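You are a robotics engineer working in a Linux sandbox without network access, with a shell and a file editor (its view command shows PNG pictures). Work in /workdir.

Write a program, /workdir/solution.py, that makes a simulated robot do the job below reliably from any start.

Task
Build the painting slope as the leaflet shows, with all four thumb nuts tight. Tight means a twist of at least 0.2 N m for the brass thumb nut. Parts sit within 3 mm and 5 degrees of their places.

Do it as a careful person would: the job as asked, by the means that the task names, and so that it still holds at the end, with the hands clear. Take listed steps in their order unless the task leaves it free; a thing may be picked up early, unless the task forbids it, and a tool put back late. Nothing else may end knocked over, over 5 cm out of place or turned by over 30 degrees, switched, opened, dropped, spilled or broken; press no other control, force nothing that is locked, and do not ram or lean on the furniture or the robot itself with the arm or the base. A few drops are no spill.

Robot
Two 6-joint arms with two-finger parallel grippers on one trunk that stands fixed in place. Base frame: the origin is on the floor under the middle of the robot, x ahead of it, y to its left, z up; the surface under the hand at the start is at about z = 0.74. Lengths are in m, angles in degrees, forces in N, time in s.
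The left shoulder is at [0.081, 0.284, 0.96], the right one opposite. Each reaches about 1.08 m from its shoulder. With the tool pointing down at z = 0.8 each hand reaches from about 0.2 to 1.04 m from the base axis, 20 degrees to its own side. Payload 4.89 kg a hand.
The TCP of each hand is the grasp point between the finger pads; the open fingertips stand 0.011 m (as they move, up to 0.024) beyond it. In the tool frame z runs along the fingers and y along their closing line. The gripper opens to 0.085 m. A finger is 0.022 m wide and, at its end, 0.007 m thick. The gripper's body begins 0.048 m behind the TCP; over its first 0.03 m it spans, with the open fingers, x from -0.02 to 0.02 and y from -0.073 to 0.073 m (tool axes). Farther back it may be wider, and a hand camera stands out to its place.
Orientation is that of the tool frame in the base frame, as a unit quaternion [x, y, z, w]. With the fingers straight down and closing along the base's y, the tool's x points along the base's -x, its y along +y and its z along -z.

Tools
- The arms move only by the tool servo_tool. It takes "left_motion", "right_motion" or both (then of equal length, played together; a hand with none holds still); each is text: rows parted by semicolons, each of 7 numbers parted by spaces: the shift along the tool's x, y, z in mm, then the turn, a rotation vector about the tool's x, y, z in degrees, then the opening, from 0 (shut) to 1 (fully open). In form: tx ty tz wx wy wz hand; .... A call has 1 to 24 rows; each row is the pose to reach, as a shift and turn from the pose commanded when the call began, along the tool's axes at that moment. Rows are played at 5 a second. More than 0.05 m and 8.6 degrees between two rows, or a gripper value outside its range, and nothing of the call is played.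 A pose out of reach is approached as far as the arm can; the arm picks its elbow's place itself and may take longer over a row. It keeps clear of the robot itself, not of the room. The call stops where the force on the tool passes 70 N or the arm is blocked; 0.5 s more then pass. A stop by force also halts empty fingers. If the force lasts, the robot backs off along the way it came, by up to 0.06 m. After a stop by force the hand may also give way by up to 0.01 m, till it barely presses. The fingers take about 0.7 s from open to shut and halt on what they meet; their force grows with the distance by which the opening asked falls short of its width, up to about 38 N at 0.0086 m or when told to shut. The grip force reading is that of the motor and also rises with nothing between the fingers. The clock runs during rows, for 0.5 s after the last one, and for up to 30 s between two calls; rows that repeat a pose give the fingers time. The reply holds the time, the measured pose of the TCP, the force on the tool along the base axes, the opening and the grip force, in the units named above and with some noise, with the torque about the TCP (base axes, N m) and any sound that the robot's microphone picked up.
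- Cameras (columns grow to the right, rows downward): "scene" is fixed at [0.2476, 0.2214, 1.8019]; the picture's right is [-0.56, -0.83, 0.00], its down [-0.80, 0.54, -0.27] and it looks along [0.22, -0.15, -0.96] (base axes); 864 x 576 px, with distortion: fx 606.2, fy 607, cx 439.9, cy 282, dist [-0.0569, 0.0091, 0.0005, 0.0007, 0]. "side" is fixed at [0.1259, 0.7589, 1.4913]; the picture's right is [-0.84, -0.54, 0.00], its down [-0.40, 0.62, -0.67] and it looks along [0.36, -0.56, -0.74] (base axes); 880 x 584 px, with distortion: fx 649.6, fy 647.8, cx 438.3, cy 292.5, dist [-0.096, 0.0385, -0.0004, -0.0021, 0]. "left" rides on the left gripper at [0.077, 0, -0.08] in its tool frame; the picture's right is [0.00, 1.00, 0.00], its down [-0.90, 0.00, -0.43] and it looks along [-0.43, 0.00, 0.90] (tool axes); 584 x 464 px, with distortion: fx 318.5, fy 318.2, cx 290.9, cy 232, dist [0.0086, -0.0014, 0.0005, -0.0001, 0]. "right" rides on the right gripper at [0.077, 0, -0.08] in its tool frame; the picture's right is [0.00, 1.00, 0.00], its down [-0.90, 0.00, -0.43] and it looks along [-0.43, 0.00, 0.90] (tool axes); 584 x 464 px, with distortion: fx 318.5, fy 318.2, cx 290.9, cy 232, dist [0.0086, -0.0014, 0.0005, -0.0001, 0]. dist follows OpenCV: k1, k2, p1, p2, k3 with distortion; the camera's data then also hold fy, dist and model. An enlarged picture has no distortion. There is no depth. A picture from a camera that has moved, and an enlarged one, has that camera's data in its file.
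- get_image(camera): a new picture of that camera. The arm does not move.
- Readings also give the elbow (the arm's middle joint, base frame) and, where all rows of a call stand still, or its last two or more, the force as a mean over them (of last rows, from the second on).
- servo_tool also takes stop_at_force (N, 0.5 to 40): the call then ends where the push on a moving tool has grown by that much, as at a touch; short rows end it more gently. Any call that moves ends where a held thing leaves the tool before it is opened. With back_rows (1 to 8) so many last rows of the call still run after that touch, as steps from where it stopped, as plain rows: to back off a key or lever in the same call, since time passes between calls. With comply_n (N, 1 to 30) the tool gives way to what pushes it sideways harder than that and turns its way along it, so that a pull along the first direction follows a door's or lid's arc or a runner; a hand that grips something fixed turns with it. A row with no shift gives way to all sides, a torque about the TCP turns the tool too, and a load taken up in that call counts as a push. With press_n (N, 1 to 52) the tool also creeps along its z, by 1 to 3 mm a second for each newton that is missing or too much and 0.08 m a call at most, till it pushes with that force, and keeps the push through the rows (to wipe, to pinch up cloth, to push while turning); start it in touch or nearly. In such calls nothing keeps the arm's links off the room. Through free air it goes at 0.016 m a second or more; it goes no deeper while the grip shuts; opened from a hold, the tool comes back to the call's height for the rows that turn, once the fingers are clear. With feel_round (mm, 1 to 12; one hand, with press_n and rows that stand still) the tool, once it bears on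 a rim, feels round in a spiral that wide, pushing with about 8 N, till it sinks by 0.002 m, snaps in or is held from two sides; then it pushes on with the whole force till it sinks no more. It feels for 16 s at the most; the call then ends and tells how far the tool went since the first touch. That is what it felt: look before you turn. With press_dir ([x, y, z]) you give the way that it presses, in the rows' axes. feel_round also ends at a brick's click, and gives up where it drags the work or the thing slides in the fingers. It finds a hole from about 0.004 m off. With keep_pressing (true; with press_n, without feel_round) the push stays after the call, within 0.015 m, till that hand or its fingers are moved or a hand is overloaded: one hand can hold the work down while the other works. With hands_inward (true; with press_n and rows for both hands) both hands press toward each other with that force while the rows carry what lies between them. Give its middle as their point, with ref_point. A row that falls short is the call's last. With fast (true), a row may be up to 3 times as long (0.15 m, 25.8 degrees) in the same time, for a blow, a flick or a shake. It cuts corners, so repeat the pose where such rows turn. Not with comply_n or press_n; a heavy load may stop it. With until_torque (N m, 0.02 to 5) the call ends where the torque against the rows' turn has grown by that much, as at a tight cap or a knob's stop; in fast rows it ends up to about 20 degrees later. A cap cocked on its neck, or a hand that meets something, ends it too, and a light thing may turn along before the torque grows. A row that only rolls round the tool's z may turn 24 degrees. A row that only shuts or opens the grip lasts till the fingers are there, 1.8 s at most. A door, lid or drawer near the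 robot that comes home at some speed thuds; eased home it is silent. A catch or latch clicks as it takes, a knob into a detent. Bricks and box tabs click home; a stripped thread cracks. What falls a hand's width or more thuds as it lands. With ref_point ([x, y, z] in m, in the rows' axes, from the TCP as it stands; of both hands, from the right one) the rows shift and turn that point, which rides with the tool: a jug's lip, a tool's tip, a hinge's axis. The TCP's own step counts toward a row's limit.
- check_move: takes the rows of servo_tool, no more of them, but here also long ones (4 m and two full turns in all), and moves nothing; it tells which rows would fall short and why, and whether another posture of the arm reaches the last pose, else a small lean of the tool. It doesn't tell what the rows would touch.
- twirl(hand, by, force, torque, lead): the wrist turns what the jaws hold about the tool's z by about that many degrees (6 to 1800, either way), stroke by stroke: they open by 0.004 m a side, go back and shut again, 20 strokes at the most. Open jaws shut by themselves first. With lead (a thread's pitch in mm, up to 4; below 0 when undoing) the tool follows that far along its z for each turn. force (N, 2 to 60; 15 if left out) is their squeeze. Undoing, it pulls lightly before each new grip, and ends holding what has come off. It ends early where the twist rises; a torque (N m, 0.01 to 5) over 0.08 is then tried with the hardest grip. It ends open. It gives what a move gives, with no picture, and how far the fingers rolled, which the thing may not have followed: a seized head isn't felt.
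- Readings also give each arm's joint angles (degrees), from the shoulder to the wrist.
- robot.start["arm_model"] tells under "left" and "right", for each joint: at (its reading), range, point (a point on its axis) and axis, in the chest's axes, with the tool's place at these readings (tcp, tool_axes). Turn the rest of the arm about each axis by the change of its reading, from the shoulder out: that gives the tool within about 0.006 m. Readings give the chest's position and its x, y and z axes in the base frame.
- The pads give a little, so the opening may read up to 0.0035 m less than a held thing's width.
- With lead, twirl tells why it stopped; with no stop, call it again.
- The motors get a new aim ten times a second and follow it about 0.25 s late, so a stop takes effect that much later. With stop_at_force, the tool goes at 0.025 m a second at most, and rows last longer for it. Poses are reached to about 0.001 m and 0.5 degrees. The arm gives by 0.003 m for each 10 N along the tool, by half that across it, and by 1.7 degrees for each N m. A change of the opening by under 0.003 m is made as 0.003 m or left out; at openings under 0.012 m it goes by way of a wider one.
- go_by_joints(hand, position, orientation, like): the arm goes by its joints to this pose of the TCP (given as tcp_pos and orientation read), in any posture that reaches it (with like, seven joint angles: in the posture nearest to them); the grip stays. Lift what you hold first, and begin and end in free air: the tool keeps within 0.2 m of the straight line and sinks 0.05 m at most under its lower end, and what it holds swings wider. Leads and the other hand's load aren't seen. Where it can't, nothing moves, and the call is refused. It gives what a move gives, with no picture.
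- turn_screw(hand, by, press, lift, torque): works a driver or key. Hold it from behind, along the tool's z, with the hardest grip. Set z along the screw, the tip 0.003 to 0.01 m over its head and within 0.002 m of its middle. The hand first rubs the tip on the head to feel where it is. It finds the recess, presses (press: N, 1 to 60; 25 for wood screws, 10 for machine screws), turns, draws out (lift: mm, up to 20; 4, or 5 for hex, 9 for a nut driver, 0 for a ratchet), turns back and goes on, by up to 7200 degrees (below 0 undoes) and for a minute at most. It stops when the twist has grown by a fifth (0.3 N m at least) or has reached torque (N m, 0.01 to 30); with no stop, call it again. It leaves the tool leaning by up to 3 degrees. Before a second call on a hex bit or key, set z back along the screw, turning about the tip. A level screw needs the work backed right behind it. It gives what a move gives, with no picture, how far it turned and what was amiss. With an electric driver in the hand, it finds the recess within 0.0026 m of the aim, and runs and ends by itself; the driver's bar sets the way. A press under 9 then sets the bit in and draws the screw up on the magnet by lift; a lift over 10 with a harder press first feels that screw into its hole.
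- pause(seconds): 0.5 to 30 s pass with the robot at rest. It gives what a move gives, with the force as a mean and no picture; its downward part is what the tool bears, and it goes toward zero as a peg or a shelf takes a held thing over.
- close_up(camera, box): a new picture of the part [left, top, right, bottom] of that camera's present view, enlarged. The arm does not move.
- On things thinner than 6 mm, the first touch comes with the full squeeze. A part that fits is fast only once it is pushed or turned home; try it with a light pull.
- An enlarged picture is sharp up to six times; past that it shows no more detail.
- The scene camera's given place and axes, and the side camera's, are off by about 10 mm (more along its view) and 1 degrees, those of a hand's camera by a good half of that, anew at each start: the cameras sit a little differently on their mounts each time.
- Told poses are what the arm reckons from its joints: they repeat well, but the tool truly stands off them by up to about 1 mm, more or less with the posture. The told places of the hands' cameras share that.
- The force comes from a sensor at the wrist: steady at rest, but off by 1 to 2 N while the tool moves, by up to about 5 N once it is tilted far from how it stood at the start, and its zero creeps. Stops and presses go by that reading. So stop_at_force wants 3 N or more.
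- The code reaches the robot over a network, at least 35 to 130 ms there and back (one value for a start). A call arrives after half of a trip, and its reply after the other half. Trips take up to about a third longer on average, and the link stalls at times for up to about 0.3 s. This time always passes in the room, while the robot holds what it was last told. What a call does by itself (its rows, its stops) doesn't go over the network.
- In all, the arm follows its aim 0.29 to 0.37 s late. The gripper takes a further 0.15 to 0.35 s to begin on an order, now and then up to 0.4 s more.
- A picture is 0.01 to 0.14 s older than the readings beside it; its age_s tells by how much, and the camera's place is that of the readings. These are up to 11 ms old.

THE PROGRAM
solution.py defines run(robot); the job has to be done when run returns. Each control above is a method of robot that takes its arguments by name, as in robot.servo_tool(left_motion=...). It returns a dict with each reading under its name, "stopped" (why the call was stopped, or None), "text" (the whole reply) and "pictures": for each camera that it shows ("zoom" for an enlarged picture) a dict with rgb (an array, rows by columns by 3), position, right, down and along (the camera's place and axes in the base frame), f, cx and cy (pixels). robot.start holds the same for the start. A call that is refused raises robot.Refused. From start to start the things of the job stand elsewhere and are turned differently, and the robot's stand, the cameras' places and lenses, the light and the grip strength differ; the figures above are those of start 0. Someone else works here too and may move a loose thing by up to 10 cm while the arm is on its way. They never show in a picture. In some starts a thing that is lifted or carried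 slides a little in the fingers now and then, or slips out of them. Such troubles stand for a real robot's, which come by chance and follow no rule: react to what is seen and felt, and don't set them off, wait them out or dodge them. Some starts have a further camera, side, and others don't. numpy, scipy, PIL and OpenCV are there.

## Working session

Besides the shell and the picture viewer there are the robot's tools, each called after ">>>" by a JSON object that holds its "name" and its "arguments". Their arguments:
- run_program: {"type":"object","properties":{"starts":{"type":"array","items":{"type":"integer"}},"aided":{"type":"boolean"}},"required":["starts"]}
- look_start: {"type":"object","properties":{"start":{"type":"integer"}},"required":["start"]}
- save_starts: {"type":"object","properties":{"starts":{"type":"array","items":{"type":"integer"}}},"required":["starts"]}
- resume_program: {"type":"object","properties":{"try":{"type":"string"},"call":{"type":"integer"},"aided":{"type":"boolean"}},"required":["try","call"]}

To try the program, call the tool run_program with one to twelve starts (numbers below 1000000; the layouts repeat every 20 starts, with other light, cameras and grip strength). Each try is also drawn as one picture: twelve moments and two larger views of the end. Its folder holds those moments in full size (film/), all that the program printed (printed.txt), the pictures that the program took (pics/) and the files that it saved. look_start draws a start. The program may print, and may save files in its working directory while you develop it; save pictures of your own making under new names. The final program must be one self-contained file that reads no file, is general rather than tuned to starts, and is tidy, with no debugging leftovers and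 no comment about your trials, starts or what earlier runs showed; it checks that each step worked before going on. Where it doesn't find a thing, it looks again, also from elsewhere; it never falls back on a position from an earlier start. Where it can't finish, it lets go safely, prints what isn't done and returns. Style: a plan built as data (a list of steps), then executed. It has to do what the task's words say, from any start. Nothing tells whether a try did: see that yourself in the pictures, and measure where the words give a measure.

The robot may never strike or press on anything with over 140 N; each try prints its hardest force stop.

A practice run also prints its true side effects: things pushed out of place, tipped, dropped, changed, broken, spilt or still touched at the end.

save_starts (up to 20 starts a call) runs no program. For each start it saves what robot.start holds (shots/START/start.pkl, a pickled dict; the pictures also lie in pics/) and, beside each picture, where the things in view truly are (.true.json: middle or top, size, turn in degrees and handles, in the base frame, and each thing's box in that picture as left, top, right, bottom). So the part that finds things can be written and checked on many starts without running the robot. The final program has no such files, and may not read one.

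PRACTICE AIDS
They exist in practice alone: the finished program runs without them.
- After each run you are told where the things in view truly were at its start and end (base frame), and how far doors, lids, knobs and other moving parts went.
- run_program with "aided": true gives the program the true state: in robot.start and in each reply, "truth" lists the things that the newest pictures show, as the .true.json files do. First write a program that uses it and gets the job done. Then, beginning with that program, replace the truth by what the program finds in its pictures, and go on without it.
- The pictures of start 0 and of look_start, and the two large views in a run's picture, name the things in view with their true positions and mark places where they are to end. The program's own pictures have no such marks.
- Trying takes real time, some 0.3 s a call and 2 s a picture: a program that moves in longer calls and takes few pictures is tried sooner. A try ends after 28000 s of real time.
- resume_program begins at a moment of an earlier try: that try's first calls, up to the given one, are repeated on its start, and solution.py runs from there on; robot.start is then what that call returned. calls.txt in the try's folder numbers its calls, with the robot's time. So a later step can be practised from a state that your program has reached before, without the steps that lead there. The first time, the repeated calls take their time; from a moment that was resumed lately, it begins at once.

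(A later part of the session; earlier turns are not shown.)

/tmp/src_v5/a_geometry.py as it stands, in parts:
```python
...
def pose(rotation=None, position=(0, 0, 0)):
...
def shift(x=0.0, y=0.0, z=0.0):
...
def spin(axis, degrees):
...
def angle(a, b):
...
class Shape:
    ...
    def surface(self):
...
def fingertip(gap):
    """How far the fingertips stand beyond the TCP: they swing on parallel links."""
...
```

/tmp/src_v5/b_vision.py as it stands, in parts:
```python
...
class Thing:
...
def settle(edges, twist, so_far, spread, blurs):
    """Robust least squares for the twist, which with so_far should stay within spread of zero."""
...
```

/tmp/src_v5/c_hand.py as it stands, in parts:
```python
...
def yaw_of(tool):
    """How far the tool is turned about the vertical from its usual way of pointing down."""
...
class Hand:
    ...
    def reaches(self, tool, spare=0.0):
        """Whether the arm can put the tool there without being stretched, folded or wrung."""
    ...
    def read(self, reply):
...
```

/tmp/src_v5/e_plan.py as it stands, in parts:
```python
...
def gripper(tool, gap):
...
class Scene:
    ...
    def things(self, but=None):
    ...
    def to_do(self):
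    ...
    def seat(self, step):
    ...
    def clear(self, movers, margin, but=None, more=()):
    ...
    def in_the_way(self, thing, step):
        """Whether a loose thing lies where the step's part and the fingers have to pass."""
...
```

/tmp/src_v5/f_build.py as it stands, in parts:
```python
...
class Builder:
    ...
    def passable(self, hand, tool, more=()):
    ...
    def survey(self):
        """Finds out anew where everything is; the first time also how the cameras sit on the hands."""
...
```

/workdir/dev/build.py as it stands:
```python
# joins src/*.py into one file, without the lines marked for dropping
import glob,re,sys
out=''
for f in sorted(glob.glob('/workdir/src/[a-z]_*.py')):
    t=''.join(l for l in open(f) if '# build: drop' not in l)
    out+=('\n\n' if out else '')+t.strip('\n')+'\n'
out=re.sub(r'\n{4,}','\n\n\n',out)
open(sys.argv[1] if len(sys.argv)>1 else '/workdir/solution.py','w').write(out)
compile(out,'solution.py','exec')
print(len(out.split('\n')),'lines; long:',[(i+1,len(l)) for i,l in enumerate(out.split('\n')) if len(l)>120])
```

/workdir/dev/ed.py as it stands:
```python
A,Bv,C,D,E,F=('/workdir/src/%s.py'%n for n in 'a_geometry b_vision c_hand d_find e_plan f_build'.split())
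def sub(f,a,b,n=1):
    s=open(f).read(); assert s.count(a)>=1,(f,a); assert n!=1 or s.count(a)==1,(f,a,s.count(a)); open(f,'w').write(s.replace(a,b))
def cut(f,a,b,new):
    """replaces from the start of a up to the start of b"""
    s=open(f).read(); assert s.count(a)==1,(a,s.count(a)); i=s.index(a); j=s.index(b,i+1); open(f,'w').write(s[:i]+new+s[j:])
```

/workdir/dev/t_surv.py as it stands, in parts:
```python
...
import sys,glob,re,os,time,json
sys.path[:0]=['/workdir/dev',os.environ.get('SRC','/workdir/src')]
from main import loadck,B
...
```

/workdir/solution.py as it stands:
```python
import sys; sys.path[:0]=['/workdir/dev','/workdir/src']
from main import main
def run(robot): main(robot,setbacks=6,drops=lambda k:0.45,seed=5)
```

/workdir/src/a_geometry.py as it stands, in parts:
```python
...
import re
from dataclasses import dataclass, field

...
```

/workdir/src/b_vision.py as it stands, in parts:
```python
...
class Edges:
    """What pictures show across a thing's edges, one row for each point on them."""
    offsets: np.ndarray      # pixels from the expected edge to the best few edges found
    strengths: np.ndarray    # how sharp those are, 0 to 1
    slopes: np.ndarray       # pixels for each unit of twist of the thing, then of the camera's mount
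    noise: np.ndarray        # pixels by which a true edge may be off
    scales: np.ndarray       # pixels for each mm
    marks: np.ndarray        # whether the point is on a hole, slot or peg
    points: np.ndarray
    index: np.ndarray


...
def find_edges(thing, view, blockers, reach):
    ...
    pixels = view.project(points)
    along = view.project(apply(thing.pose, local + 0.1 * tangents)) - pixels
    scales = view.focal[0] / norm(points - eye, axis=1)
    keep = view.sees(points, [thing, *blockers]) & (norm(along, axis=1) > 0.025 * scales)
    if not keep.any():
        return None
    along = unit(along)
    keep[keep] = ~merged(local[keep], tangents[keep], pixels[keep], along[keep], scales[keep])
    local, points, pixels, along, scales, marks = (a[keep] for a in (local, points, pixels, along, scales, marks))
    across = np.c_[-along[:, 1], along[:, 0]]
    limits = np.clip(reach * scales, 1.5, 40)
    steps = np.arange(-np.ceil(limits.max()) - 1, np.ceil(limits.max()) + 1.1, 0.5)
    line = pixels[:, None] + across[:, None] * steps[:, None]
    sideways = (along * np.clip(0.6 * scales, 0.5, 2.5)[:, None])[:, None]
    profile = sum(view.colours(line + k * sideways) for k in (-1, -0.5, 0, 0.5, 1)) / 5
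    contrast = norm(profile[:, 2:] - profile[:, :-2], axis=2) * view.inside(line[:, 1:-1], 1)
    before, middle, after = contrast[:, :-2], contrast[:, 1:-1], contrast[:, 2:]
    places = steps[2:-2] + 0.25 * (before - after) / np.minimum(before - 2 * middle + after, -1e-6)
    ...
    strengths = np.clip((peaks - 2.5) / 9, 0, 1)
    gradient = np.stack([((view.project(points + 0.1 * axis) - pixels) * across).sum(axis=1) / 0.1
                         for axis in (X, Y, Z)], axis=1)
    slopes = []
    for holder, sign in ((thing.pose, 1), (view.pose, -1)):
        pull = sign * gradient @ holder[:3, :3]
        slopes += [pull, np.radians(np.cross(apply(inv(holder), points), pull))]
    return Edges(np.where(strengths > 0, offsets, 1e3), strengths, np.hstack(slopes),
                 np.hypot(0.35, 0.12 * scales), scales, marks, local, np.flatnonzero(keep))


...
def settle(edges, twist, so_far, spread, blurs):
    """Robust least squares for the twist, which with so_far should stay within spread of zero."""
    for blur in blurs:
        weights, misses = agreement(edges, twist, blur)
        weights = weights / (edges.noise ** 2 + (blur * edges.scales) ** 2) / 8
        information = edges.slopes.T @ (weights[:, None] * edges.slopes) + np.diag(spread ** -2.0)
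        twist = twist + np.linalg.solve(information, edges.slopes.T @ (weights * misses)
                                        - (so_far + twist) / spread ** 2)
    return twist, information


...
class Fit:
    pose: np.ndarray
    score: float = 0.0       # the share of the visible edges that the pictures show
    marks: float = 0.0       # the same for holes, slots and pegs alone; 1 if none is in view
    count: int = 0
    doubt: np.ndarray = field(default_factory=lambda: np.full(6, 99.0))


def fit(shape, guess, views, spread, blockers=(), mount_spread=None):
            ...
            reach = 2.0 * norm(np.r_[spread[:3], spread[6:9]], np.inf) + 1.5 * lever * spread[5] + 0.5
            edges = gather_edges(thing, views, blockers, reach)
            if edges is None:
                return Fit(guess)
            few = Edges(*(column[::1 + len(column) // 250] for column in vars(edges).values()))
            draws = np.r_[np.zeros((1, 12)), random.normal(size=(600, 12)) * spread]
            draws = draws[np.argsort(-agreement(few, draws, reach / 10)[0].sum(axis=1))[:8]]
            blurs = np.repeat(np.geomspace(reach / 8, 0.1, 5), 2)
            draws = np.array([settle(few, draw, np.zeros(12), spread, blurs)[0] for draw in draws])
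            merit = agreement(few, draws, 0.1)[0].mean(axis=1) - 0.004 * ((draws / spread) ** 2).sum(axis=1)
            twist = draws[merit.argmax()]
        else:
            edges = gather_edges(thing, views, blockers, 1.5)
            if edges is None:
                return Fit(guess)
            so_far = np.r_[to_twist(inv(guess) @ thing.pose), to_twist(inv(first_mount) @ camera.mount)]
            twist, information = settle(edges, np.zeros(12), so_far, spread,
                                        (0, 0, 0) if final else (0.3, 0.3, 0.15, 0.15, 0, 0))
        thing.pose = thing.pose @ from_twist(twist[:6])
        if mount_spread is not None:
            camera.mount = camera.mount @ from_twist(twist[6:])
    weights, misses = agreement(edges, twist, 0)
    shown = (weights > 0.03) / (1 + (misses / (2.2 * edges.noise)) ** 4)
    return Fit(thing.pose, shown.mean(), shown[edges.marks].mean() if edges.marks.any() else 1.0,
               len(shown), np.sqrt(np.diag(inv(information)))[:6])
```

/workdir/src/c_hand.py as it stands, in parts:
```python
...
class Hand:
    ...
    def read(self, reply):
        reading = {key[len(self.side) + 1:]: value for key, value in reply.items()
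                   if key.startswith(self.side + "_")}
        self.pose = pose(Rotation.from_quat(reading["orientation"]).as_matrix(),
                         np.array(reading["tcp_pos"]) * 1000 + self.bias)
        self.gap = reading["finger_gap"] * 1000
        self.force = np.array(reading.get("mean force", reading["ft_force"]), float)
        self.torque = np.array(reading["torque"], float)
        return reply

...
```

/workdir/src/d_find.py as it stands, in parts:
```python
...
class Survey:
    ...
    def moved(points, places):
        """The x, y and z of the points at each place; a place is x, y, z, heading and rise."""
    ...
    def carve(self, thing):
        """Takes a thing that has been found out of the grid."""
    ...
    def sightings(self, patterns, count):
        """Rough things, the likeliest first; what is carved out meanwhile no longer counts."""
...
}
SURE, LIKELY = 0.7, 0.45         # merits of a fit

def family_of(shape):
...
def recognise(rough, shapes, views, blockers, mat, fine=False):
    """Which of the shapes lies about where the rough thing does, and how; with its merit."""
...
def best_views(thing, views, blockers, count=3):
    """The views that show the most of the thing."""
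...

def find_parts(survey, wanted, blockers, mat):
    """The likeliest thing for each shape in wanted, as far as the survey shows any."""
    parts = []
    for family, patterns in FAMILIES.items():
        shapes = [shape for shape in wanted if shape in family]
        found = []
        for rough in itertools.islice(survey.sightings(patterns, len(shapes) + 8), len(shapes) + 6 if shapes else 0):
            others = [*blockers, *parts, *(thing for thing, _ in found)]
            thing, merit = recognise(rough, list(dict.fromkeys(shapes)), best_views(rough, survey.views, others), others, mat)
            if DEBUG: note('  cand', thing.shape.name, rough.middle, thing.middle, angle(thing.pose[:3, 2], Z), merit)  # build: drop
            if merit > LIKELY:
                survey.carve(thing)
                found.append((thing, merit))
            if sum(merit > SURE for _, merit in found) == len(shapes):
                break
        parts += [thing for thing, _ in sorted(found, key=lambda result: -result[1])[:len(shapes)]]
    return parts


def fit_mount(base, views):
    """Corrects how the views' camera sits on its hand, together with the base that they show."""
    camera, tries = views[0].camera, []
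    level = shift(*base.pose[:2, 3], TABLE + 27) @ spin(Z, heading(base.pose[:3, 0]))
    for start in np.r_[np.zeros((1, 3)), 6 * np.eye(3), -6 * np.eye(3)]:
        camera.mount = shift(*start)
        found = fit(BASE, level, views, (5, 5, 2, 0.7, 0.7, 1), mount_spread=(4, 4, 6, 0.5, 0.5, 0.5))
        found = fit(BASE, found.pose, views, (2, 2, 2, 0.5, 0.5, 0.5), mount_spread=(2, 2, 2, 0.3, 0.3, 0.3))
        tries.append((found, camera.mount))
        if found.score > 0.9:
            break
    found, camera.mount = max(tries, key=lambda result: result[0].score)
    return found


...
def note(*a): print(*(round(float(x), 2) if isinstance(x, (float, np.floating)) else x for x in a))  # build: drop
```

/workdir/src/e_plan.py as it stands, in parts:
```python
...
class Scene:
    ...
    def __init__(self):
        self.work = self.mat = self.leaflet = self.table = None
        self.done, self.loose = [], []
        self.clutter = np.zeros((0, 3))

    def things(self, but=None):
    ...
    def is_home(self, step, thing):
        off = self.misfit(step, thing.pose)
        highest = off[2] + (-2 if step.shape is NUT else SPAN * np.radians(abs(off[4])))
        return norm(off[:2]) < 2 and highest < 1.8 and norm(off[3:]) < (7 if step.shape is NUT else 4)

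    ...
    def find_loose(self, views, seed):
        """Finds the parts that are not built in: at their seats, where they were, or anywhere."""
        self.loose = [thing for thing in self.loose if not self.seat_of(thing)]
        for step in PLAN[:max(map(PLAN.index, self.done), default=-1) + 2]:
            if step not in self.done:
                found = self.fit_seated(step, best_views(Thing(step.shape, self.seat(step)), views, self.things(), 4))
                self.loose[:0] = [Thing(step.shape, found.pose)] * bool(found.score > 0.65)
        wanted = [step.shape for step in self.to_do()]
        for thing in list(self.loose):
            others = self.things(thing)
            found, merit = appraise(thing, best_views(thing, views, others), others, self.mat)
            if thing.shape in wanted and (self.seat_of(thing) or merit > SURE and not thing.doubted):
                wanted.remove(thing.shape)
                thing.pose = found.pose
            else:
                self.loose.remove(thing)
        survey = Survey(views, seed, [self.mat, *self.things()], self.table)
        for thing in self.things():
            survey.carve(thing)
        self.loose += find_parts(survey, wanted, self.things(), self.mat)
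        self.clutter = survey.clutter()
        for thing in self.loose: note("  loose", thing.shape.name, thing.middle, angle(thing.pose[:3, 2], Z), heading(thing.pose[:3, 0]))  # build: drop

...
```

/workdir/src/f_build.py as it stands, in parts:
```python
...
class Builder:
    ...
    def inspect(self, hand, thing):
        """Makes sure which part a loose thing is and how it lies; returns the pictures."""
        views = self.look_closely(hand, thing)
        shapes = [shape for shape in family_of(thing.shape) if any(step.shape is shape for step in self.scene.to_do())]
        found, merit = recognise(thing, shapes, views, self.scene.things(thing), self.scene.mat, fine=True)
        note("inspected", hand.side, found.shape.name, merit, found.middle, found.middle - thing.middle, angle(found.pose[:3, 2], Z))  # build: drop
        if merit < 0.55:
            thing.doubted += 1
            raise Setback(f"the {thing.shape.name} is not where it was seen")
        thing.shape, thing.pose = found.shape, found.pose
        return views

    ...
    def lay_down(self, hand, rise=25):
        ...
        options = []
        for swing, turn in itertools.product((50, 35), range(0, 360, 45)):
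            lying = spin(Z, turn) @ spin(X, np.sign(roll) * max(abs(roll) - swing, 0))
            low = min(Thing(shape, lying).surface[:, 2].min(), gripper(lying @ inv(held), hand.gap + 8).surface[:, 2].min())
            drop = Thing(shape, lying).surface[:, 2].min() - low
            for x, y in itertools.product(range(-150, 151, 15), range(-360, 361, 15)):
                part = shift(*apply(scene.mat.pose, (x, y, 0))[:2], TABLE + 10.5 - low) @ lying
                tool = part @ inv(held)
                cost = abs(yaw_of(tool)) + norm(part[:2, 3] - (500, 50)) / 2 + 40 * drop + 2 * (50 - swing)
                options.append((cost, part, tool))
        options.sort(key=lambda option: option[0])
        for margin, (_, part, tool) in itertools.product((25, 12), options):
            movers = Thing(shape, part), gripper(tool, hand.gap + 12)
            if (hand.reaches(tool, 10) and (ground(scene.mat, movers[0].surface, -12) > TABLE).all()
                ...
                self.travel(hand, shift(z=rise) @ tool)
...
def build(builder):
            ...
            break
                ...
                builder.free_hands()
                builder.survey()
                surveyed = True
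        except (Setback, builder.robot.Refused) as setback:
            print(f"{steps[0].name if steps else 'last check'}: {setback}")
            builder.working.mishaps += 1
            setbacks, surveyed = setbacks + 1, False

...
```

```bash
cd /workdir; cat > /tmp/e7.py <<'E'
import sys; sys.path.insert(0,'/workdir/dev')
from ed import *
cut(D,'def find_parts(survey','def fit_mount(','''def find_parts(survey, wanted, blockers, mat):
    """The likeliest thing for each shape in wanted, as far as the survey shows any; each with its merit."""
    parts = []
    for family, patterns in FAMILIES.items():
        shapes, found = [shape for shape in wanted if shape in family], []
        for rough in itertools.islice(survey.sightings(patterns, len(shapes) + 8), len(shapes) + 6 if shapes else 0):
            others = [*blockers, *(thing for thing, _ in parts + found)]
            views = best_views(rough, survey.views, others)
            thing, merit = recognise(rough, list(dict.fromkeys(shapes)), views, others, mat)
            if DEBUG: note('  cand', thing.shape.name, rough.middle, thing.middle, angle(thing.pose[:3, 2], Z), merit)  # build: drop
            if merit > LIKELY:
                survey.carve(thing)
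                found.append((thing, merit))
            if sum(merit > SURE for _, merit in found) == len(shapes):
                break
        parts += sorted(found, key=lambda result: -result[1])[:len(shapes)]
    return parts


''')
sub(D,'SURE, LIKELY = 0.7, 0.45         # merits of a fit','SURE, GOOD, LIKELY = 0.7, 0.55, 0.45       # merits of a fit')
sub(E,'''        self.loose += find_parts(survey, wanted, self.things(), self.mat)
''','''        parts = find_parts(survey, wanted, self.things(), self.mat)
        self.loose += [thing for thing, _ in parts]
        self.complete = sum(merit > GOOD for _, merit in parts) == len(wanted)
''')
sub(E,'''        self.done, self.loose = [], []
''','''        self.done, self.loose = [], []
        self.complete = False     # whether the last search found all loose parts
''')
sub(F,'        if merit < 0.55:\n','        if merit < GOOD:\n')
sub(F,'''                builder.survey()
                surveyed = True
''','''                builder.survey()
                if not builder.scene.complete:       # a part that has been overlooked may lie in the way
                    builder.survey()
                surveyed = True
''')
sub(E,"highest = off[2] + (-2 if step.shape is NUT","highest = off[2] + (-0.8 if step.shape is NUT")
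# unused
sub(Bv,'''    points: np.ndarray
    index: np.ndarray
''','')
sub(Bv,'''    local, points, pixels, along, scales, marks = (a[keep] for a in (local, points, pixels, along, scales, marks))
''','''    points, pixels, along, scales, marks = (column[keep] for column in (points, pixels, along, scales, marks))
''')
sub(Bv,'scales, marks, local, np.flatnonzero(keep))','scales, marks)')
sub(Bv,'''    doubt: np.ndarray = field(default_factory=lambda: np.full(6, 99.0))
''','')
sub(Bv,'''    return Fit(thing.pose, shown.mean(), shown[edges.marks].mean() if edges.marks.any() else 1.0,
               len(shown), np.sqrt(np.diag(inv(information)))[:6])''','''    return Fit(thing.pose, shown.mean(), shown[edges.marks].mean() if edges.marks.any() else 1.0, len(shown))''')
sub(Bv,'    return twist, information\n','    return twist\n')
sub(Bv,'spread, blurs)[0] for draw','spread, blurs) for draw')
sub(Bv,'''            twist, information = settle(edges, np.zeros(12), so_far, spread,
                                        (0, 0, 0) if final else (0.3, 0.3, 0.15, 0.15, 0, 0))''','''            blurs = (0, 0, 0) if final else (0.3, 0.3, 0.15, 0.15, 0, 0)
            twist = settle(edges, np.zeros(12), so_far, spread, blurs)''')
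sub(A,'from dataclasses import dataclass, field','from dataclasses import dataclass')
E
python /tmp/e7.py; python dev/build.py /tmp/sol.py; awk 'length>118 {print FILENAME": "FNR": "$0}' /tmp/sol.py; grep -E "MISS|false|undone|Error" /tmp/surv_v5.txt; wc -l /tmp/surv_v5*.txt
```

```text
1920 lines; long: [(809, 123), (1272, 122), (1445, 122), (1506, 121), (1670, 122), (1700, 124), (1814, 125)]
/tmp/sol.py: 809:         return tuple(np.clip(((values - corner) / step + 0.5).astype(np.int16), 0, size - 1) for values, corner, step, size
/tmp/sol.py: 955:     """The thing as the pictures show it, with a merit up to 1: less if it floats, is hidden or lies inside another."""
/tmp/sol.py: 1272:         found = fit(step.shape, part.pose, best_views(part, views, blockers, 4), (0.5, 0.5, 0.5, 0.5, 0.3, 0.3), blockers)
/tmp/sol.py: 1445:         for turn, back, sides in itertools.product((*turns, 90, -90), (30, 80, -20), ((-70, 70), (-120, 10), (-10, 120))):
/tmp/sol.py: 1459:         shapes = [shape for shape in family_of(thing.shape) if any(step.shape is shape for step in self.scene.to_do())]
/tmp/sol.py: 1506:                 movers = [gripper(tool, width)] + [gripper(tool @ shift(z=-back), width + spare) for back in (0, 15, 35)]
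/tmp/sol.py: 1647:             if thing.shape is step.shape and not any(self.scene.in_the_way(other, step) for other in self.scene.loose):
/tmp/sol.py: 1670:                 if (all(hand.reaches(tool, 10) and hand.reaches(tool @ shift(z=-80), 10) and tool[1, 2] * hand.sign < -0.4
/tmp/sol.py: 1700:             low = min(Thing(shape, lying).surface[:, 2].min(), gripper(lying @ inv(held), hand.gap + 8).surface[:, 2].min())
/tmp/sol.py: 1814:         tools = [self.scene.seat(step) @ shift(place, 0, top + fingertip(0) - 1) @ spin(Z, flip) @ DOWN for flip in (0, 180)]
022_start114 616 16 22s   MISS[slat [727.0, 129.0, 812.0] tilt 92] false[slat [634.0, 131.0, 781.0]]
022_start114 777 16 15s   MISS[slat [727.0, 129.0, 812.0] tilt 92] false[slat [730.0, 156.0, 822.0]]
  52 /tmp/surv_v5.txt
  32 /tmp/surv_v5f.txt
  84 total
```

```bash
cd /workdir; cat > /tmp/e8.py <<'E'
import sys; sys.path.insert(0,'/workdir/dev')
from ed import *
sub(D,'''        return tuple(np.clip(((values - corner) / step + 0.5).astype(np.int16), 0, size - 1) for values, corner, step, size
                     in zip(self.moved(points, places), GRID_CORNER.tolist(), GRID_STEP.tolist(), GRID_SIZE))''',
'''        axes = zip(self.moved(points, places), GRID_CORNER.tolist(), GRID_STEP.tolist(), GRID_SIZE)
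        return tuple(np.clip(((values - corner) / step + 0.5).astype(np.int16), 0, size - 1)
                     for values, corner, step, size in axes)''')
sub(D,'with a merit up to 1: less if it floats, is hidden or lies inside another."""','with a merit up to 1: less if it floats, sinks in or is hidden."""')
sub(E,'''        found = fit(step.shape, part.pose, best_views(part, views, blockers, 4), (0.5, 0.5, 0.5, 0.5, 0.3, 0.3), blockers)
''','''        views = best_views(part, views, blockers, 4)
        found = fit(step.shape, part.pose, views, (0.5, 0.5, 0.5, 0.5, 0.3, 0.3), blockers)
''')
sub(F,'''        for turn, back, sides in itertools.product((*turns, 90, -90), (30, 80, -20), ((-70, 70), (-120, 10), (-10, 120))):
''','''        pairs = (-70, 70), (-120, 10), (-10, 120)
        for turn, back, sides in itertools.product((*turns, 90, -90), (30, 80, -20), pairs):
''')
sub(F,'''        shapes = [shape for shape in family_of(thing.shape) if any(step.shape is shape for step in self.scene.to_do())]
''','''        wanted = [step.shape for step in self.scene.to_do()]
        shapes = [shape for shape in family_of(thing.shape) if shape in wanted]
''')
sub(F,'''                movers = [gripper(tool, width)] + [gripper(tool @ shift(z=-back), width + spare) for back in (0, 15, 35)]
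''','''                movers = [gripper(tool, width),
                          *(gripper(tool @ shift(z=-back), width + spare) for back in (0, 15, 35))]
''')
sub(F,'''            if thing.shape is step.shape and not any(self.scene.in_the_way(other, step) for other in self.scene.loose):
''','''            way_is_free = not any(self.scene.in_the_way(other, step) for other in self.scene.loose)
            if thing.shape is step.shape and way_is_free:
''')
sub(F,'''                if (all(hand.reaches(tool, 10) and hand.reaches(tool @ shift(z=-80), 10) and tool[1, 2] * hand.sign < -0.4
                        for hand, tool in tools.items()) and self.passable(giver, tools[giver])
                        and self.scene.clear([gripper(tools[taker], 40)], 15)):''','''                facing = all(tool[1, 2] * hand.sign < -0.4 for hand, tool in tools.items())
                if (facing and all(hand.reaches(tool @ shift(z=-back), 10) for hand, tool in tools.items()
                                   for back in (0, 80))
                        and self.passable(giver, tools[giver]) and self.scene.clear([gripper(tools[taker], 40)], 15)):''')
sub(F,'''            low = min(Thing(shape, lying).surface[:, 2].min(), gripper(lying @ inv(held), hand.gap + 8).surface[:, 2].min())
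            drop = Thing(shape, lying).surface[:, 2].min() - low
''','''            underside = Thing(shape, lying).surface[:, 2].min()
            low = min(underside, gripper(lying @ inv(held), hand.gap + 8).surface[:, 2].min())
''')
sub(F,'+ 40 * drop + 2 * (50 - swing)','+ 40 * (underside - low) - 2 * swing')
sub(F,'''        tools = [self.scene.seat(step) @ shift(place, 0, top + fingertip(0) - 1) @ spin(Z, flip) @ DOWN for flip in (0, 180)]
        tool = min(tools, key=lambda tool: abs(yaw_of(tool)))
''','''        spot = self.scene.seat(step) @ shift(place, 0, top + fingertip(0) - 1)
        tool = min((spot @ spin(Z, flip) @ DOWN for flip in (0, 180)), key=lambda tool: abs(yaw_of(tool)))
''')
E
python /tmp/e8.py; python dev/build.py /tmp/sol.py; grep -n "note(\|DEBUG\|checkpoint\|truth" /tmp/sol.py; cat > /tmp/unused.py <<'E'
import ast,sys,collections,builtins
t=ast.parse(open('/tmp/sol.py').read())
used=collections.Counter(); 
for n in ast.walk(t):
    if isinstance(n,ast.Name) and isinstance(n.ctx,ast.Load): used[n.id]+=1
    if isinstance(n,ast.Attribute) and isinstance(n.ctx,ast.Load): used[n.attr]+=1
for n in ast.walk(t):
    if isinstance(n,(ast.FunctionDef,ast.ClassDef)) and not used[n.name] and not n.name.startswith('__'): print('def',n.name)
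    if isinstance(n,ast.Attribute) and isinstance(n.ctx,ast.Store) and not used[n.attr]: print('attr',n.attr)
    if isinstance(n,ast.alias) and not used[n.asname or n.name]: print('import',n.name)
for n in t.body:
    if isinstance(n,ast.Assign):
        for m in ast.walk(n):
            if isinstance(m,ast.Name) and isinstance(m.ctx,ast.Store) and not used[m.id]: print('global',m.id)
for f in ast.walk(t):
    if isinstance(f,ast.FunctionDef):
        L={m.id for m in ast.walk(f) if isinstance(m,ast.Name) and isinstance(m.ctx,ast.Load)}
        S={m.id for m in ast.walk(f) if isinstance(m,ast.Name) and isinstance(m.ctx,ast.Store)}|{a.arg for a in f.args.args}
        if S-L-{'_','self'}: print('local',f.name,S-L-{'_','self'})
allnames={m.id for m in ast.walk(t) if isinstance(m,ast.Name) and isinstance(m.ctx,ast.Store)}|{n.name for n in ast.walk(t) if isinstance(n,(ast.FunctionDef,ast.ClassDef))}|{n.arg for n in ast.walk(t) if isinstance(n,ast.arg)}|{(n.asname or n.name) for n in ast.walk(t) if isinstance(n,ast.alias)}|set(dir(builtins))|{n.name for n in ast.walk(t) if isinstance(n,ast.ExceptHandler)}
print('undefined',{m.id for m in ast.walk(t) if isinstance(m,ast.Name)}-allnames)
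E
python /tmp/unused.py
```

```text
1927 lines; long: []
def run
attr force
undefined set()
```

```bash
cd /workdir; python - <<'E'
import sys; sys.path.insert(0,'/workdir/dev')
from ed import *
sub(C,'reading["ft_force"]), float)\n','reading["ft_force"]), float)  # build: drop\n')
sub(C,'        self.torque = np.array(reading["torque"], float)\n','')
E
grep -n "\.torque\|\.force" src/*.py | grep -v "build: drop"; pkill -f t_surv; grep -E "MISS|false|undone|Error" /tmp/surv_v5.txt; wc -l /tmp/surv_v5.txt; rm -rf /tmp/src_v5; cp -r src /tmp/src_v5; python dev/build.py; python /tmp/unused.py; time python -c "import solution"
```

```text
022_start114 616 16 22s   MISS[slat [727.0, 129.0, 812.0] tilt 92] false[slat [634.0, 131.0, 781.0]]
022_start114 777 16 15s   MISS[slat [727.0, 129.0, 812.0] tilt 92] false[slat [730.0, 156.0, 822.0]]
022_start114 859 16 12s   MISS[slat [727.0, 129.0, 812.0] tilt 92] false[slat [730.0, 156.0, 821.0]]
55 /tmp/surv_v5.txt
1925 lines; long: []
def run
attr force
undefined set()
real	0m0.551s
user	0m0.730s
sys	0m0.070s
```

>>> {"name": "run_program", "arguments": {"starts": [202,207,213,218,215,200,201,217]}}

```text
start 202: the program ran to its end; ended at 813 s after 357 calls; force stops 0; side effects: none; picture: runs/023_start202/film.png
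truly, at the start (base frame, m): slope base middle [0.665, -0.045, 0.758], turned -90.0 degrees; sloping cheek middle [0.65, -0.22, 0.793], turned -90.0 degrees; sloping cheek middle [0.65, -0.275, 0.793], turned -90.0 degrees; notched tie bar middle [0.65, -0.325, 0.761], turned 0.0 degrees; beech slat middle [0.64, 0.118, 0.753], turned 0.0 degrees; beech slat middle [0.64, 0.167, 0.753], turned 0.0 degrees; beech slat middle [0.518, 0.215, 0.753], turned 174.0 degrees; beech slat middle [0.64, 0.265, 0.753], turned 0.0 degrees; beech slat middle [0.64, 0.314, 0.753], turned 0.0 degrees; thick ledge middle [0.515, -0.045, 0.761], turned -90.0 degrees; thin rail middle [0.462, -0.045, 0.755], turned -90.0 degrees; brass thumb nut middle [0.5, -0.38, 0.756], turned 90.0 degrees; brass thumb nut middle [0.443, -0.349, 0.756], turned 51.0 degrees; brass thumb nut middle [0.621, -0.372, 0.756], turned -103.0 degrees; brass thumb nut middle [0.597, -0.43, 0.749], turned -93.0 degrees; grey drawing board middle [0.61, -0.04, 0.748], turned -90.0 degrees
truly, at the end (base frame, m): slope base middle [0.665, -0.045, 0.758], turned -90.0 degrees; sloping cheek middle [0.665, -0.135, 0.8], turned -90.0 degrees; sloping cheek middle [0.665, 0.045, 0.8], turned -90.0 degrees; notched tie bar middle [0.679, -0.045, 0.789], turned 90.0 degrees; beech slat middle [0.611, -0.045, 0.791], turned -90.0 degrees; beech slat middle [0.637, -0.045, 0.798], turned -90.0 degrees; beech slat middle [0.716, -0.045, 0.819], turned 90.0 degrees; beech slat middle [0.663, -0.045, 0.805], turned -90.0 degrees; beech slat middle [0.69, -0.045, 0.812], turned -90.0 degrees; thick ledge middle [0.583, -0.045, 0.795], turned -90.0 degrees; thin rail middle [0.747, -0.045, 0.825], turned -90.0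 degrees; brass thumb nut middle [0.5, -0.38, 0.756], turned 90.0 degrees; brass thumb nut middle [0.583, -0.135, 0.817], turned 91.0 degrees; brass thumb nut middle [0.621, -0.372, 0.756], turned -103.0 degrees; brass thumb nut middle [0.597, -0.43, 0.749], turned -93.0 degrees; grey drawing board middle [0.61, -0.04, 0.748], turned -90.0 degrees
cheek 1: in place
cheek 2: in place
tie bar: in place
slat 1: in place
slat 2: in place
slat 3: in place
slat 4: in place
slat 5: in place
thin rail: in place
thick ledge: in place
thumb nut 1: the right hand does not reach the nut
thumb nut 1: the right arm has no free way
thumb nut 1: the right arm has no free way
thumb nut 1: the right arm has no free way
thumb nut 1: the right arm has no free way
thumb nut 1: the right arm has no free way
thumb nut 1: the right arm has no free way
thumb nut 1: the right arm has no free way
thumb nut 1: the right arm has no free way
thumb nut 1: the right arm has no free way
Not done: thumb nut 1, thumb nut 2, thumb nut 3, thumb nut 4

start 207: the program ran to its end; ended at 861 s after 359 calls; force stops 0; side effects: none; picture: runs/023_start207/film.png
truly, at the start (base frame, m): slope base middle [0.752, -0.018, 0.757], turned 93.0 degrees; sloping cheek middle [0.65, -0.17, 0.793], turned -90.0 degrees; sloping cheek middle [0.65, -0.225, 0.793], turned -90.0 degrees; notched tie bar middle [0.65, -0.275, 0.761], turned 0.0 degrees; beech slat middle [0.64, 0.168, 0.753], turned 0.0 degrees; beech slat middle [0.64, 0.217, 0.753], turned 0.0 degrees; beech slat middle [0.64, 0.266, 0.753], turned 0.0 degrees; beech slat middle [0.64, 0.315, 0.753], turned 0.0 degrees; beech slat middle [0.64, 0.364, 0.753], turned 0.0 degrees; thick ledge middle [0.512, 0.022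, 0.761], turned 84.0 degrees; thin rail middle [0.462, 0.005, 0.755], turned -90.0 degrees; brass thumb nut middle [0.5, -0.33, 0.756], turned 90.0 degrees; brass thumb nut middle [0.743, -0.329, 0.756], turned 27.0 degrees; brass thumb nut middle [0.605, -0.368, 0.756], turned 0.0 degrees; brass thumb nut middle [0.795, -0.318, 0.749], turned 89.0 degrees; blue painting shirt middle [0.645, 0.55, 0.77], its own corners (two of the hem, then the upper outer ends) [[0.722, 0.529, 0.742], [0.656, 0.579, 0.744], [0.657, 0.636, 0.741], [0.7, 0.461, 0.741]], the middle of its top edge [0.546, 0.575, 0.749], 18% lying open
truly, at the end (base frame, m): slope base middle [0.752, -0.018, 0.757], turned 93.0 degrees; sloping cheek middle [0.758, -0.108, 0.799], turned -87.0 degrees; sloping cheek middle [0.748, 0.072, 0.799], turned -87.0 degrees; notched tie bar middle [0.766, -0.017, 0.787], turned 93.0 degrees; beech slat middle [0.699, -0.022, 0.791], turned -87.0 degrees; beech slat middle [0.725, -0.02, 0.797], turned -87.0 degrees; beech slat middle [0.751, -0.019, 0.804], turned -87.0 degrees; beech slat middle [0.778, -0.017, 0.811], turned -87.0 degrees; beech slat middle [0.804, -0.016, 0.817], turned -87.0 degrees; thick ledge middle [0.671, -0.023, 0.795], turned -87.0 degrees; thin rail middle [0.836, -0.013, 0.822], turned -87.0 degrees; brass thumb nut middle [0.677, -0.113, 0.817], turned 134.0 degrees; brass thumb nut middle [0.743, -0.329, 0.756], turned 27.0 degrees; brass thumb nut middle [0.605, -0.368, 0.756], turned 0.0 degrees; brass thumb nut middle [0.795, -0.318, 0.749], turned 89.0 degrees; grey drawing board middle [0.61, 0.01, 0.748], turned -90.0 degrees
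cheek 1: in place
cheek 2: in place
tie bar: in place
slat 1: in place
slat 2: in place
slat 3: in place
slat 4: in place
slat 5: in place
thin rail: in place
thick ledge: in place
thumb nut 1: the right hand does not reach the nut
thumb nut 1: the right arm has no free way
thumb nut 1: the right arm has no free way
thumb nut 1: the right arm has no free way
thumb nut 1: the right arm has no free way
thumb nut 1: the right arm has no free way
thumb nut 1: the right arm has no free way
thumb nut 1: the right arm has no free way
thumb nut 1: the right arm has no free way
thumb nut 1: the right arm has no free way
Not done: thumb nut 1, thumb nut 2, thumb nut 3, thumb nut 4

start 213: the program ran to its end; ended at 854 s after 371 calls; force stops 0; side effects: none; picture: runs/023_start213/film.png
truly, at the start (base frame, m): slope base middle [0.659, -0.057, 0.758], turned 20.0 degrees; sloping cheek middle [0.6, -0.22, 0.793], turned -90.0 degrees; sloping cheek middle [0.6, -0.275, 0.793], turned -90.0 degrees; notched tie bar middle [0.6, -0.325, 0.761], turned 0.0 degrees; beech slat middle [0.59, 0.118, 0.753], turned 0.0 degrees; beech slat middle [0.664, 0.36, 0.744], turned -178.0 degrees; beech slat middle [0.498, 0.2, 0.753], turned -5.0 degrees; beech slat middle [0.59, 0.265, 0.753], turned 0.0 degrees; beech slat middle [0.59, 0.314, 0.753], turned 0.0 degrees; thick ledge middle [0.465, -0.045, 0.761], turned -90.0 degrees; thin rail middle [0.412, -0.045, 0.755], turned -90.0 degrees; brass thumb nut middle [0.45, -0.38, 0.756], turned 90.0 degrees; brass thumb nut middle [0.678, -0.429, 0.749], turned 19.0 degrees; brass thumb nut middle [0.568, -0.394, 0.756], turned -62.0 degrees; brass thumb nut middle [0.694, -0.37, 0.756], turned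 69.0 degrees; grey drawing board middle [0.56, -0.04, 0.748], turned -90.0 degrees
truly, at the end (base frame, m): slope base middle [0.659, -0.057, 0.758], turned 20.0 degrees; sloping cheek middle [0.575, -0.088, 0.8], turned -160.0 degrees; sloping cheek middle [0.744, -0.025, 0.8], turned -160.0 degrees; notched tie bar middle [0.664, -0.069, 0.789], turned 20.0 degrees; beech slat middle [0.649, -0.03, 0.798], turned 20.0 degrees; beech slat middle [0.64, -0.006, 0.791], turned -160.0 degrees; beech slat middle [0.676, -0.104, 0.819], turned 20.0 degrees; beech slat middle [0.658, -0.055, 0.805], turned 20.0 degrees; beech slat middle [0.667, -0.08, 0.812], turned 20.0 degrees; thick ledge middle [0.63, 0.02, 0.795], turned -160.0 degrees; thin rail middle [0.687, -0.133, 0.825], turned -160.0 degrees; brass thumb nut middle [0.546, -0.011, 0.817], turned 151.0 degrees; brass thumb nut middle [0.678, -0.429, 0.749], turned 19.0 degrees; brass thumb nut middle [0.568, -0.394, 0.756], turned -62.0 degrees; brass thumb nut middle [0.694, -0.37, 0.756], turned 69.0 degrees; grey drawing board middle [0.56, -0.04, 0.748], turned -90.0 degrees
cheek 1: in place
cheek 2: in place
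tie bar: in place
slat 1: in place
slat 2: in place
slat 3: in place
slat 4: in place
slat 5: in place
thin rail: in place
thick ledge: in place
thumb nut 1: the right hand does not reach the nut
thumb nut 1: the right arm has no free way
thumb nut 1: the right arm has no free way
thumb nut 1: the right arm has no free way
thumb nut 1: the right arm has no free way
thumb nut 1: the right arm has no free way
thumb nut 1: the right arm has no free way
thumb nut 1: the right arm has no free way
thumb nut 1: the right arm has no free way
thumb nut 1: the right arm has no free way
Not done: thumb nut 1, thumb nut 2, thumb nut 3, thumb nut 4

start 218: the program ran to its end; ended at 1211 s after 560 calls; force stops 0; side effects: none; picture: runs/023_start218/film.png
truly, at the start (base frame, m): slope base middle [0.665, -0.045, 0.758], turned -90.0 degrees; sloping cheek middle [0.65, -0.22, 0.793], turned -90.0 degrees; sloping cheek middle [0.65, -0.275, 0.793], turned -90.0 degrees; notched tie bar middle [0.65, -0.325, 0.761], turned 0.0 degrees; beech slat middle [0.64, 0.118, 0.753], turned 0.0 degrees; beech slat middle [0.64, 0.167, 0.753], turned 0.0 degrees; beech slat middle [0.64, 0.216, 0.753], turned 0.0 degrees; beech slat middle [0.64, 0.265, 0.753], turned 0.0 degrees; beech slat middle [0.579, 0.33, 0.753], turned -166.0 degrees; thick ledge middle [0.515, -0.045, 0.761], turned -90.0 degrees; thin rail middle [0.455, 0.031, 0.755], turned 99.0 degrees; brass thumb nut middle [0.5, -0.38, 0.756], turned 90.0 degrees; brass thumb nut middle [0.425, -0.237, 0.75], turned -83.0 degrees; brass thumb nut middle [0.63, -0.38, 0.756], turned 90.0 degrees; brass thumb nut middle [0.647, -0.43, 0.753], turned 174.0 degrees; clear pane middle [0.647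, -0.695, 0.777], turned -90.0 degrees
truly, at the end (base frame, m): slope base middle [0.665, -0.045, 0.758], turned -90.0 degrees; sloping cheek middle [0.666, -0.136, 0.8], turned -90.0 degrees; sloping cheek middle [0.665, 0.045, 0.8], turned -90.0 degrees; notched tie bar middle [0.679, -0.045, 0.789], turned 90.0 degrees; beech slat middle [0.611, -0.046, 0.791], turned -90.0 degrees; beech slat middle [0.637, -0.046, 0.798], turned -90.0 degrees; beech slat middle [0.663, -0.046, 0.805], turned -90.0 degrees; beech slat middle [0.69, -0.046, 0.812], turned -90.0 degrees; beech slat middle [0.716, -0.046, 0.819], turned 90.0 degrees; thick ledge middle [0.583, -0.046, 0.795], turned -90.0 degrees; thin rail middle [0.747, -0.045, 0.825], turned -90.0 degrees; brass thumb nut middle [0.584, -0.136, 0.817], turned 132.0 degrees; brass thumb nut middle [0.425, -0.235, 0.749], turned -87.0 degrees; brass thumb nut middle [0.63, -0.38, 0.756], turned 90.0 degrees; brass thumb nut middle [0.647, -0.43, 0.753], turned 174.0 degrees; grey drawing board middle [0.61, -0.04, 0.748], turned -90.0 degrees
cheek 1: in place
cheek 2: in place
tie bar: in place
slat 1: in place
slat 2: in place
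slat 3: in place
slat 4: in place
slat 5: in place
thin rail: the thin rail does not go in
thin rail: the thin rail does not go in
thin rail: in place
thick ledge: in place
thumb nut 1: the right hand does not reach the nut
thumb nut 1: the right arm has no free way
thumb nut 1: the right arm has no free way
thumb nut 1: the right arm has no free way
thumb nut 1: the right arm has no free way
thumb nut 1: the right arm has no free way
thumb nut 1: the right arm has no free way
thumb nut 1: the right arm has no free way
thumb nut 1: the right arm has no free way
thumb nut 1: the right arm has no free way
Not done: thumb nut 1, thumb nut 2, thumb nut 3, thumb nut 4

start 215: the program ran to its end; ended at 835 s after 375 calls; force stops 0; side effects: none; picture: runs/023_start215/film.png
truly, at the start (base frame, m): slope base middle [0.621, 0.057, 0.758], turned -90.0 degrees; sloping cheek middle [0.607, -0.118, 0.793], turned -90.0 degrees; sloping cheek middle [0.607, -0.173, 0.793], turned -90.0 degrees; notched tie bar middle [0.372, -0.331, 0.745], turned 95.0 degrees; beech slat middle [0.595, 0.22, 0.753], turned 0.0 degrees; beech slat middle [0.594, 0.269, 0.753], turned 0.0 degrees; beech slat middle [0.594, 0.318, 0.753], turned 0.0 degrees; beech slat middle [0.594, 0.367, 0.753], turned 0.0 degrees; beech slat middle [0.594, 0.416, 0.753], turned 0.0 degrees; thick ledge middle [0.471, 0.056, 0.761], turned -90.0 degrees; thin rail middle [0.418, 0.056, 0.755], turned -90.0 degrees; brass thumb nut middle [0.458, -0.279, 0.756], turned 90.0 degrees; brass thumb nut middle [0.522, -0.253, 0.756], turned 136.0 degrees; brass thumb nut middle [0.588, -0.278, 0.756], turned 90.0 degrees; brass thumb nut middle [0.63, -0.212, 0.756], turned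 -163.0 degrees; grey drawing board middle [0.566, 0.062, 0.748], turned -90.0 degrees
truly, at the end (base frame, m): slope base middle [0.621, 0.057, 0.758], turned -90.0 degrees; sloping cheek middle [0.62, 0.147, 0.8], turned -90.0 degrees; sloping cheek middle [0.621, -0.033, 0.8], turned -90.0 degrees; notched tie bar middle [0.634, 0.057, 0.789], turned -90.0 degrees; beech slat middle [0.566, 0.057, 0.791], turned -90.0 degrees; beech slat middle [0.592, 0.057, 0.798], turned -90.0 degrees; beech slat middle [0.619, 0.057, 0.805], turned -90.0 degrees; beech slat middle [0.645, 0.057, 0.812], turned -90.0 degrees; beech slat middle [0.671, 0.058, 0.819], turned -90.0 degrees; thick ledge middle [0.539, 0.057, 0.795], turned -90.0 degrees; thin rail middle [0.702, 0.058, 0.825], turned -89.0 degrees; brass thumb nut middle [0.539, -0.033, 0.817], turned 144.0 degrees; brass thumb nut middle [0.522, -0.253, 0.756], turned 136.0 degrees; brass thumb nut middle [0.588, -0.278, 0.756], turned 90.0 degrees; brass thumb nut middle [0.63, -0.212, 0.756], turned -163.0 degrees; grey drawing board middle [0.566, 0.062, 0.748], turned -90.0 degrees
cheek 1: in place
cheek 2: in place
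tie bar: in place
slat 1: in place
slat 2: in place
slat 3: in place
slat 4: in place
slat 5: in place
thin rail: in place
thick ledge: in place
thumb nut 1: the right hand does not reach the nut
thumb nut 1: the right arm has no free way
thumb nut 1: the right arm has no free way
thumb nut 1: the right arm has no free way
thumb nut 1: the right arm has no free way
thumb nut 1: the right arm has no free way
thumb nut 1: the right arm has no free way
thumb nut 1: the right arm has no free way
thumb nut 1: the right arm has no free way
thumb nut 1: the right arm has no free way
Not done: thumb nut 1, thumb nut 2, thumb nut 3, thumb nut 4

start 200: the program ran to its end; ended at 865 s after 392 calls; force stops 0; side effects: none; picture: runs/023_start200/film.png
truly, at the start (base frame, m): slope base middle [0.565, 0.105, 0.758], turned -90.0 degrees; sloping cheek middle [0.55, -0.07, 0.793], turned -90.0 degrees; sloping cheek middle [0.55, -0.125, 0.793], turned -90.0 degrees; notched tie bar middle [0.55, -0.175, 0.761], turned 0.0 degrees; beech slat middle [0.54, 0.268, 0.753], turned 0.0 degrees; beech slat middle [0.54, 0.317, 0.753], turned 0.0 degrees; beech slat middle [0.54, 0.366, 0.753], turned 0.0 degrees; beech slat middle [0.54, 0.415, 0.753], turned 0.0 degrees; beech slat middle [0.461, 0.486, 0.753], turned 171.0 degrees; thick ledge middle [0.415, 0.105, 0.761], turned -90.0 degrees; thin rail middle [0.322, 0.246, 0.751], turned -92.0 degrees; brass thumb nut middle [0.4, -0.23, 0.756], turned 90.0 degrees; brass thumb nut middle [0.348, -0.138, 0.756], turned -74.0 degrees; brass thumb nut middle [0.53, -0.23, 0.756], turned 90.0 degrees; brass thumb nut middle [0.661, -0.214, 0.756], turned -143.0 degrees; grey drawing board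 middle [0.51, 0.11, 0.748], turned -90.0 degrees
truly, at the end (base frame, m): slope base middle [0.565, 0.105, 0.758], turned -90.0 degrees; sloping cheek middle [0.565, 0.195, 0.8], turned -90.0 degrees; sloping cheek middle [0.565, 0.015, 0.8], turned -90.0 degrees; notched tie bar middle [0.578, 0.105, 0.789], turned 90.0 degrees; beech slat middle [0.511, 0.104, 0.791], turned -90.0 degrees; beech slat middle [0.537, 0.104, 0.798], turned -90.0 degrees; beech slat middle [0.59, 0.105, 0.812], turned -90.0 degrees; beech slat middle [0.563, 0.105, 0.805], turned -90.0 degrees; beech slat middle [0.616, 0.104, 0.819], turned 90.0 degrees; thick ledge middle [0.483, 0.104, 0.795], turned -90.0 degrees; thin rail middle [0.647, 0.105, 0.825], turned 90.0 degrees; brass thumb nut middle [0.483, 0.015, 0.817], turned 156.0 degrees; brass thumb nut middle [0.348, -0.138, 0.756], turned -74.0 degrees; brass thumb nut middle [0.53, -0.23, 0.756], turned 90.0 degrees; brass thumb nut middle [0.661, -0.214, 0.756], turned -143.0 degrees; grey drawing board middle [0.51, 0.11, 0.748], turned -90.0 degrees
cheek 1: in place
cheek 2: in place
tie bar: in place
slat 1: in place
slat 2: in place
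slat 3: in place
slat 4: in place
slat 5: in place
thin rail: in place
thick ledge: in place
thumb nut 1: the right hand does not reach the nut
thumb nut 1: the right arm has no free way
thumb nut 1: the right arm has no free way
thumb nut 1: the right arm has no free way
thumb nut 1: the right arm has no free way
thumb nut 1: the right arm has no free way
thumb nut 1: the right arm has no free way
thumb nut 1: the right arm has no free way
thumb nut 1: the right arm has no free way
thumb nut 1: the right arm has no free way
Not done: thumb nut 1, thumb nut 2, thumb nut 3, thumb nut 4

start 201: the program ran to its end; ended at 1092 s after 476 calls; force stops 0; side effects: none; picture: runs/023_start201/film.png
truly, at the start (base frame, m): slope base middle [0.706, 0.096, 0.758], turned 18.0 degrees; sloping cheek middle [0.664, -0.065, 0.793], turned -89.0 degrees; sloping cheek middle [0.665, -0.12, 0.793], turned -89.0 degrees; notched tie bar middle [0.666, -0.17, 0.761], turned 1.0 degrees; beech slat middle [0.649, 0.272, 0.753], turned 1.0 degrees; beech slat middle [0.648, 0.321, 0.753], turned 1.0 degrees; beech slat middle [0.475, 0.314, 0.753], turned -83.0 degrees; beech slat middle [0.646, 0.419, 0.753], turned 1.0 degrees; beech slat middle [0.59, 0.502, 0.749], turned 1.0 degrees; thick ledge middle [0.526, 0.107, 0.761], turned -89.0 degrees; thin rail middle [0.473, 0.03, 0.755], turned -87.0 degrees; brass thumb nut middle [0.517, -0.228, 0.756], turned 91.0 degrees; brass thumb nut middle [0.446, -0.258, 0.752], turned -112.0 degrees; brass thumb nut middle [0.618, -0.231, 0.756], turned 105.0 degrees; brass thumb nut middle [0.737, -0.251, 0.756], turned 45.0 degrees; grey drawing board middle [0.621, 0.114, 0.748], turned -89.0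 degrees
truly, at the end (base frame, m): slope base middle [0.706, 0.096, 0.758], turned 18.0 degrees; sloping cheek middle [0.791, 0.125, 0.8], turned -162.0 degrees; sloping cheek middle [0.62, 0.068, 0.8], turned -162.0 degrees; notched tie bar middle [0.71, 0.084, 0.789], turned 18.0 degrees; beech slat middle [0.713, 0.073, 0.812], turned 18.0 degrees; beech slat middle [0.721, 0.048, 0.819], turned 18.0 degrees; beech slat middle [0.705, 0.098, 0.805], turned 18.0 degrees; beech slat middle [0.696, 0.123, 0.798], turned 18.0 degrees; beech slat middle [0.688, 0.148, 0.791], turned 18.0 degrees; thick ledge middle [0.679, 0.175, 0.795], turned 18.0 degrees; thin rail middle [0.731, 0.019, 0.825], turned 18.0 degrees; brass thumb nut middle [0.595, 0.146, 0.817], turned 167.0 degrees; brass thumb nut middle [0.445, -0.258, 0.752], turned -113.0 degrees; brass thumb nut middle [0.618, -0.231, 0.756], turned 105.0 degrees; brass thumb nut middle [0.738, -0.251, 0.756], turned 45.0 degrees; grey drawing board middle [0.621, 0.114, 0.748], turned -89.0 degrees
cheek 1: in place
cheek 2: in place
tie bar: in place
slat 1: the slat is no longer where it was seen
slat 1: in place
slat 2: in place
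slat 3: in place
slat 4: in place
slat 5: the slat did not come up
slat 5: in place
thin rail: in place
thick ledge: in place
thumb nut 1: the right hand does not reach the nut
thumb nut 1: the right arm has no free way
thumb nut 1: the right arm has no free way
thumb nut 1: the right arm has no free way
thumb nut 1: the right arm has no free way
thumb nut 1: the right arm has no free way
thumb nut 1: the right arm has no free way
thumb nut 1: the right arm has no free way
thumb nut 1: the right arm has no free way
thumb nut 1: the right arm has no free way
Not done: thumb nut 1, thumb nut 2, thumb nut 3, thumb nut 4

start 217: the program ran to its end; ended at 830 s after 357 calls; force stops 0; side effects: none; picture: runs/023_start217/film.png
truly, at the start (base frame, m): slope base middle [0.731, 0.036, 0.757], turned 1.0 degrees; sloping cheek middle [0.647, -0.115, 0.793], turned -88.0 degrees; sloping cheek middle [0.648, -0.17, 0.793], turned -88.0 degrees; notched tie bar middle [0.65, -0.22, 0.761], turned 2.0 degrees; beech slat middle [0.627, 0.222, 0.753], turned 2.0 degrees; beech slat middle [0.545, 0.275, 0.753], turned 1.0 degrees; beech slat middle [0.624, 0.32, 0.753], turned 2.0 degrees; beech slat middle [0.639, 0.366, 0.753], turned 6.0 degrees; beech slat middle [0.577, 0.418, 0.753], turned 0.0 degrees; thick ledge middle [0.507, 0.056, 0.761], turned -88.0 degrees; thin rail middle [0.454, 0.054, 0.755], turned -88.0 degrees; brass thumb nut middle [0.501, -0.279, 0.756], turned 92.0 degrees; brass thumb nut middle [0.439, -0.186, 0.756], turned 101.0 degrees; brass thumb nut middle [0.631, -0.276, 0.756], turned 92.0 degrees; brass thumb nut middle [0.48, -0.16, 0.756], turned -81.0 degrees; grey drawing board middle [0.602, 0.064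, 0.748], turned -88.0 degrees
truly, at the end (base frame, m): slope base middle [0.73, 0.032, 0.757], turned 0.0 degrees; sloping cheek middle [0.641, 0.031, 0.8], turned -180.0 degrees; sloping cheek middle [0.821, 0.033, 0.798], turned -180.0 degrees; notched tie bar middle [0.731, 0.018, 0.788], turned 0.0 degrees; beech slat middle [0.73, 0.086, 0.79], turned 1.0 degrees; beech slat middle [0.731, -0.019, 0.818], turned 1.0 degrees; beech slat middle [0.731, 0.033, 0.804], turned 1.0 degrees; beech slat middle [0.73, 0.06, 0.797], turned 1.0 degrees; beech slat middle [0.731, 0.007, 0.811], turned 1.0 degrees; thick ledge middle [0.73, 0.114, 0.794], turned 1.0 degrees; thin rail middle [0.732, -0.05, 0.824], turned 1.0 degrees; brass thumb nut middle [0.641, 0.113, 0.817], turned 167.0 degrees; brass thumb nut middle [0.439, -0.187, 0.756], turned 101.0 degrees; brass thumb nut middle [0.632, -0.276, 0.756], turned 92.0 degrees; brass thumb nut middle [0.48, -0.161, 0.756], turned -81.0 degrees; grey drawing board middle [0.602, 0.063, 0.748], turned -88.0 degrees
cheek 1: in place
cheek 2: in place
tie bar: in place
slat 1: in place
slat 2: in place
slat 3: in place
slat 4: in place
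slat 5: in place
thin rail: in place
thick ledge: in place
thumb nut 1: the right hand does not reach the nut
thumb nut 1: the right arm has no free way
thumb nut 1: the right arm has no free way
thumb nut 1: the right arm has no free way
thumb nut 1: the right arm has no free way
thumb nut 1: the right arm has no free way
thumb nut 1: the right arm has no free way
thumb nut 1: the right arm has no free way
thumb nut 1: the right arm has no free way
thumb nut 1: the right arm has no free way
Not done: thumb nut 1, thumb nut 2, thumb nut 3, thumb nut 4
```

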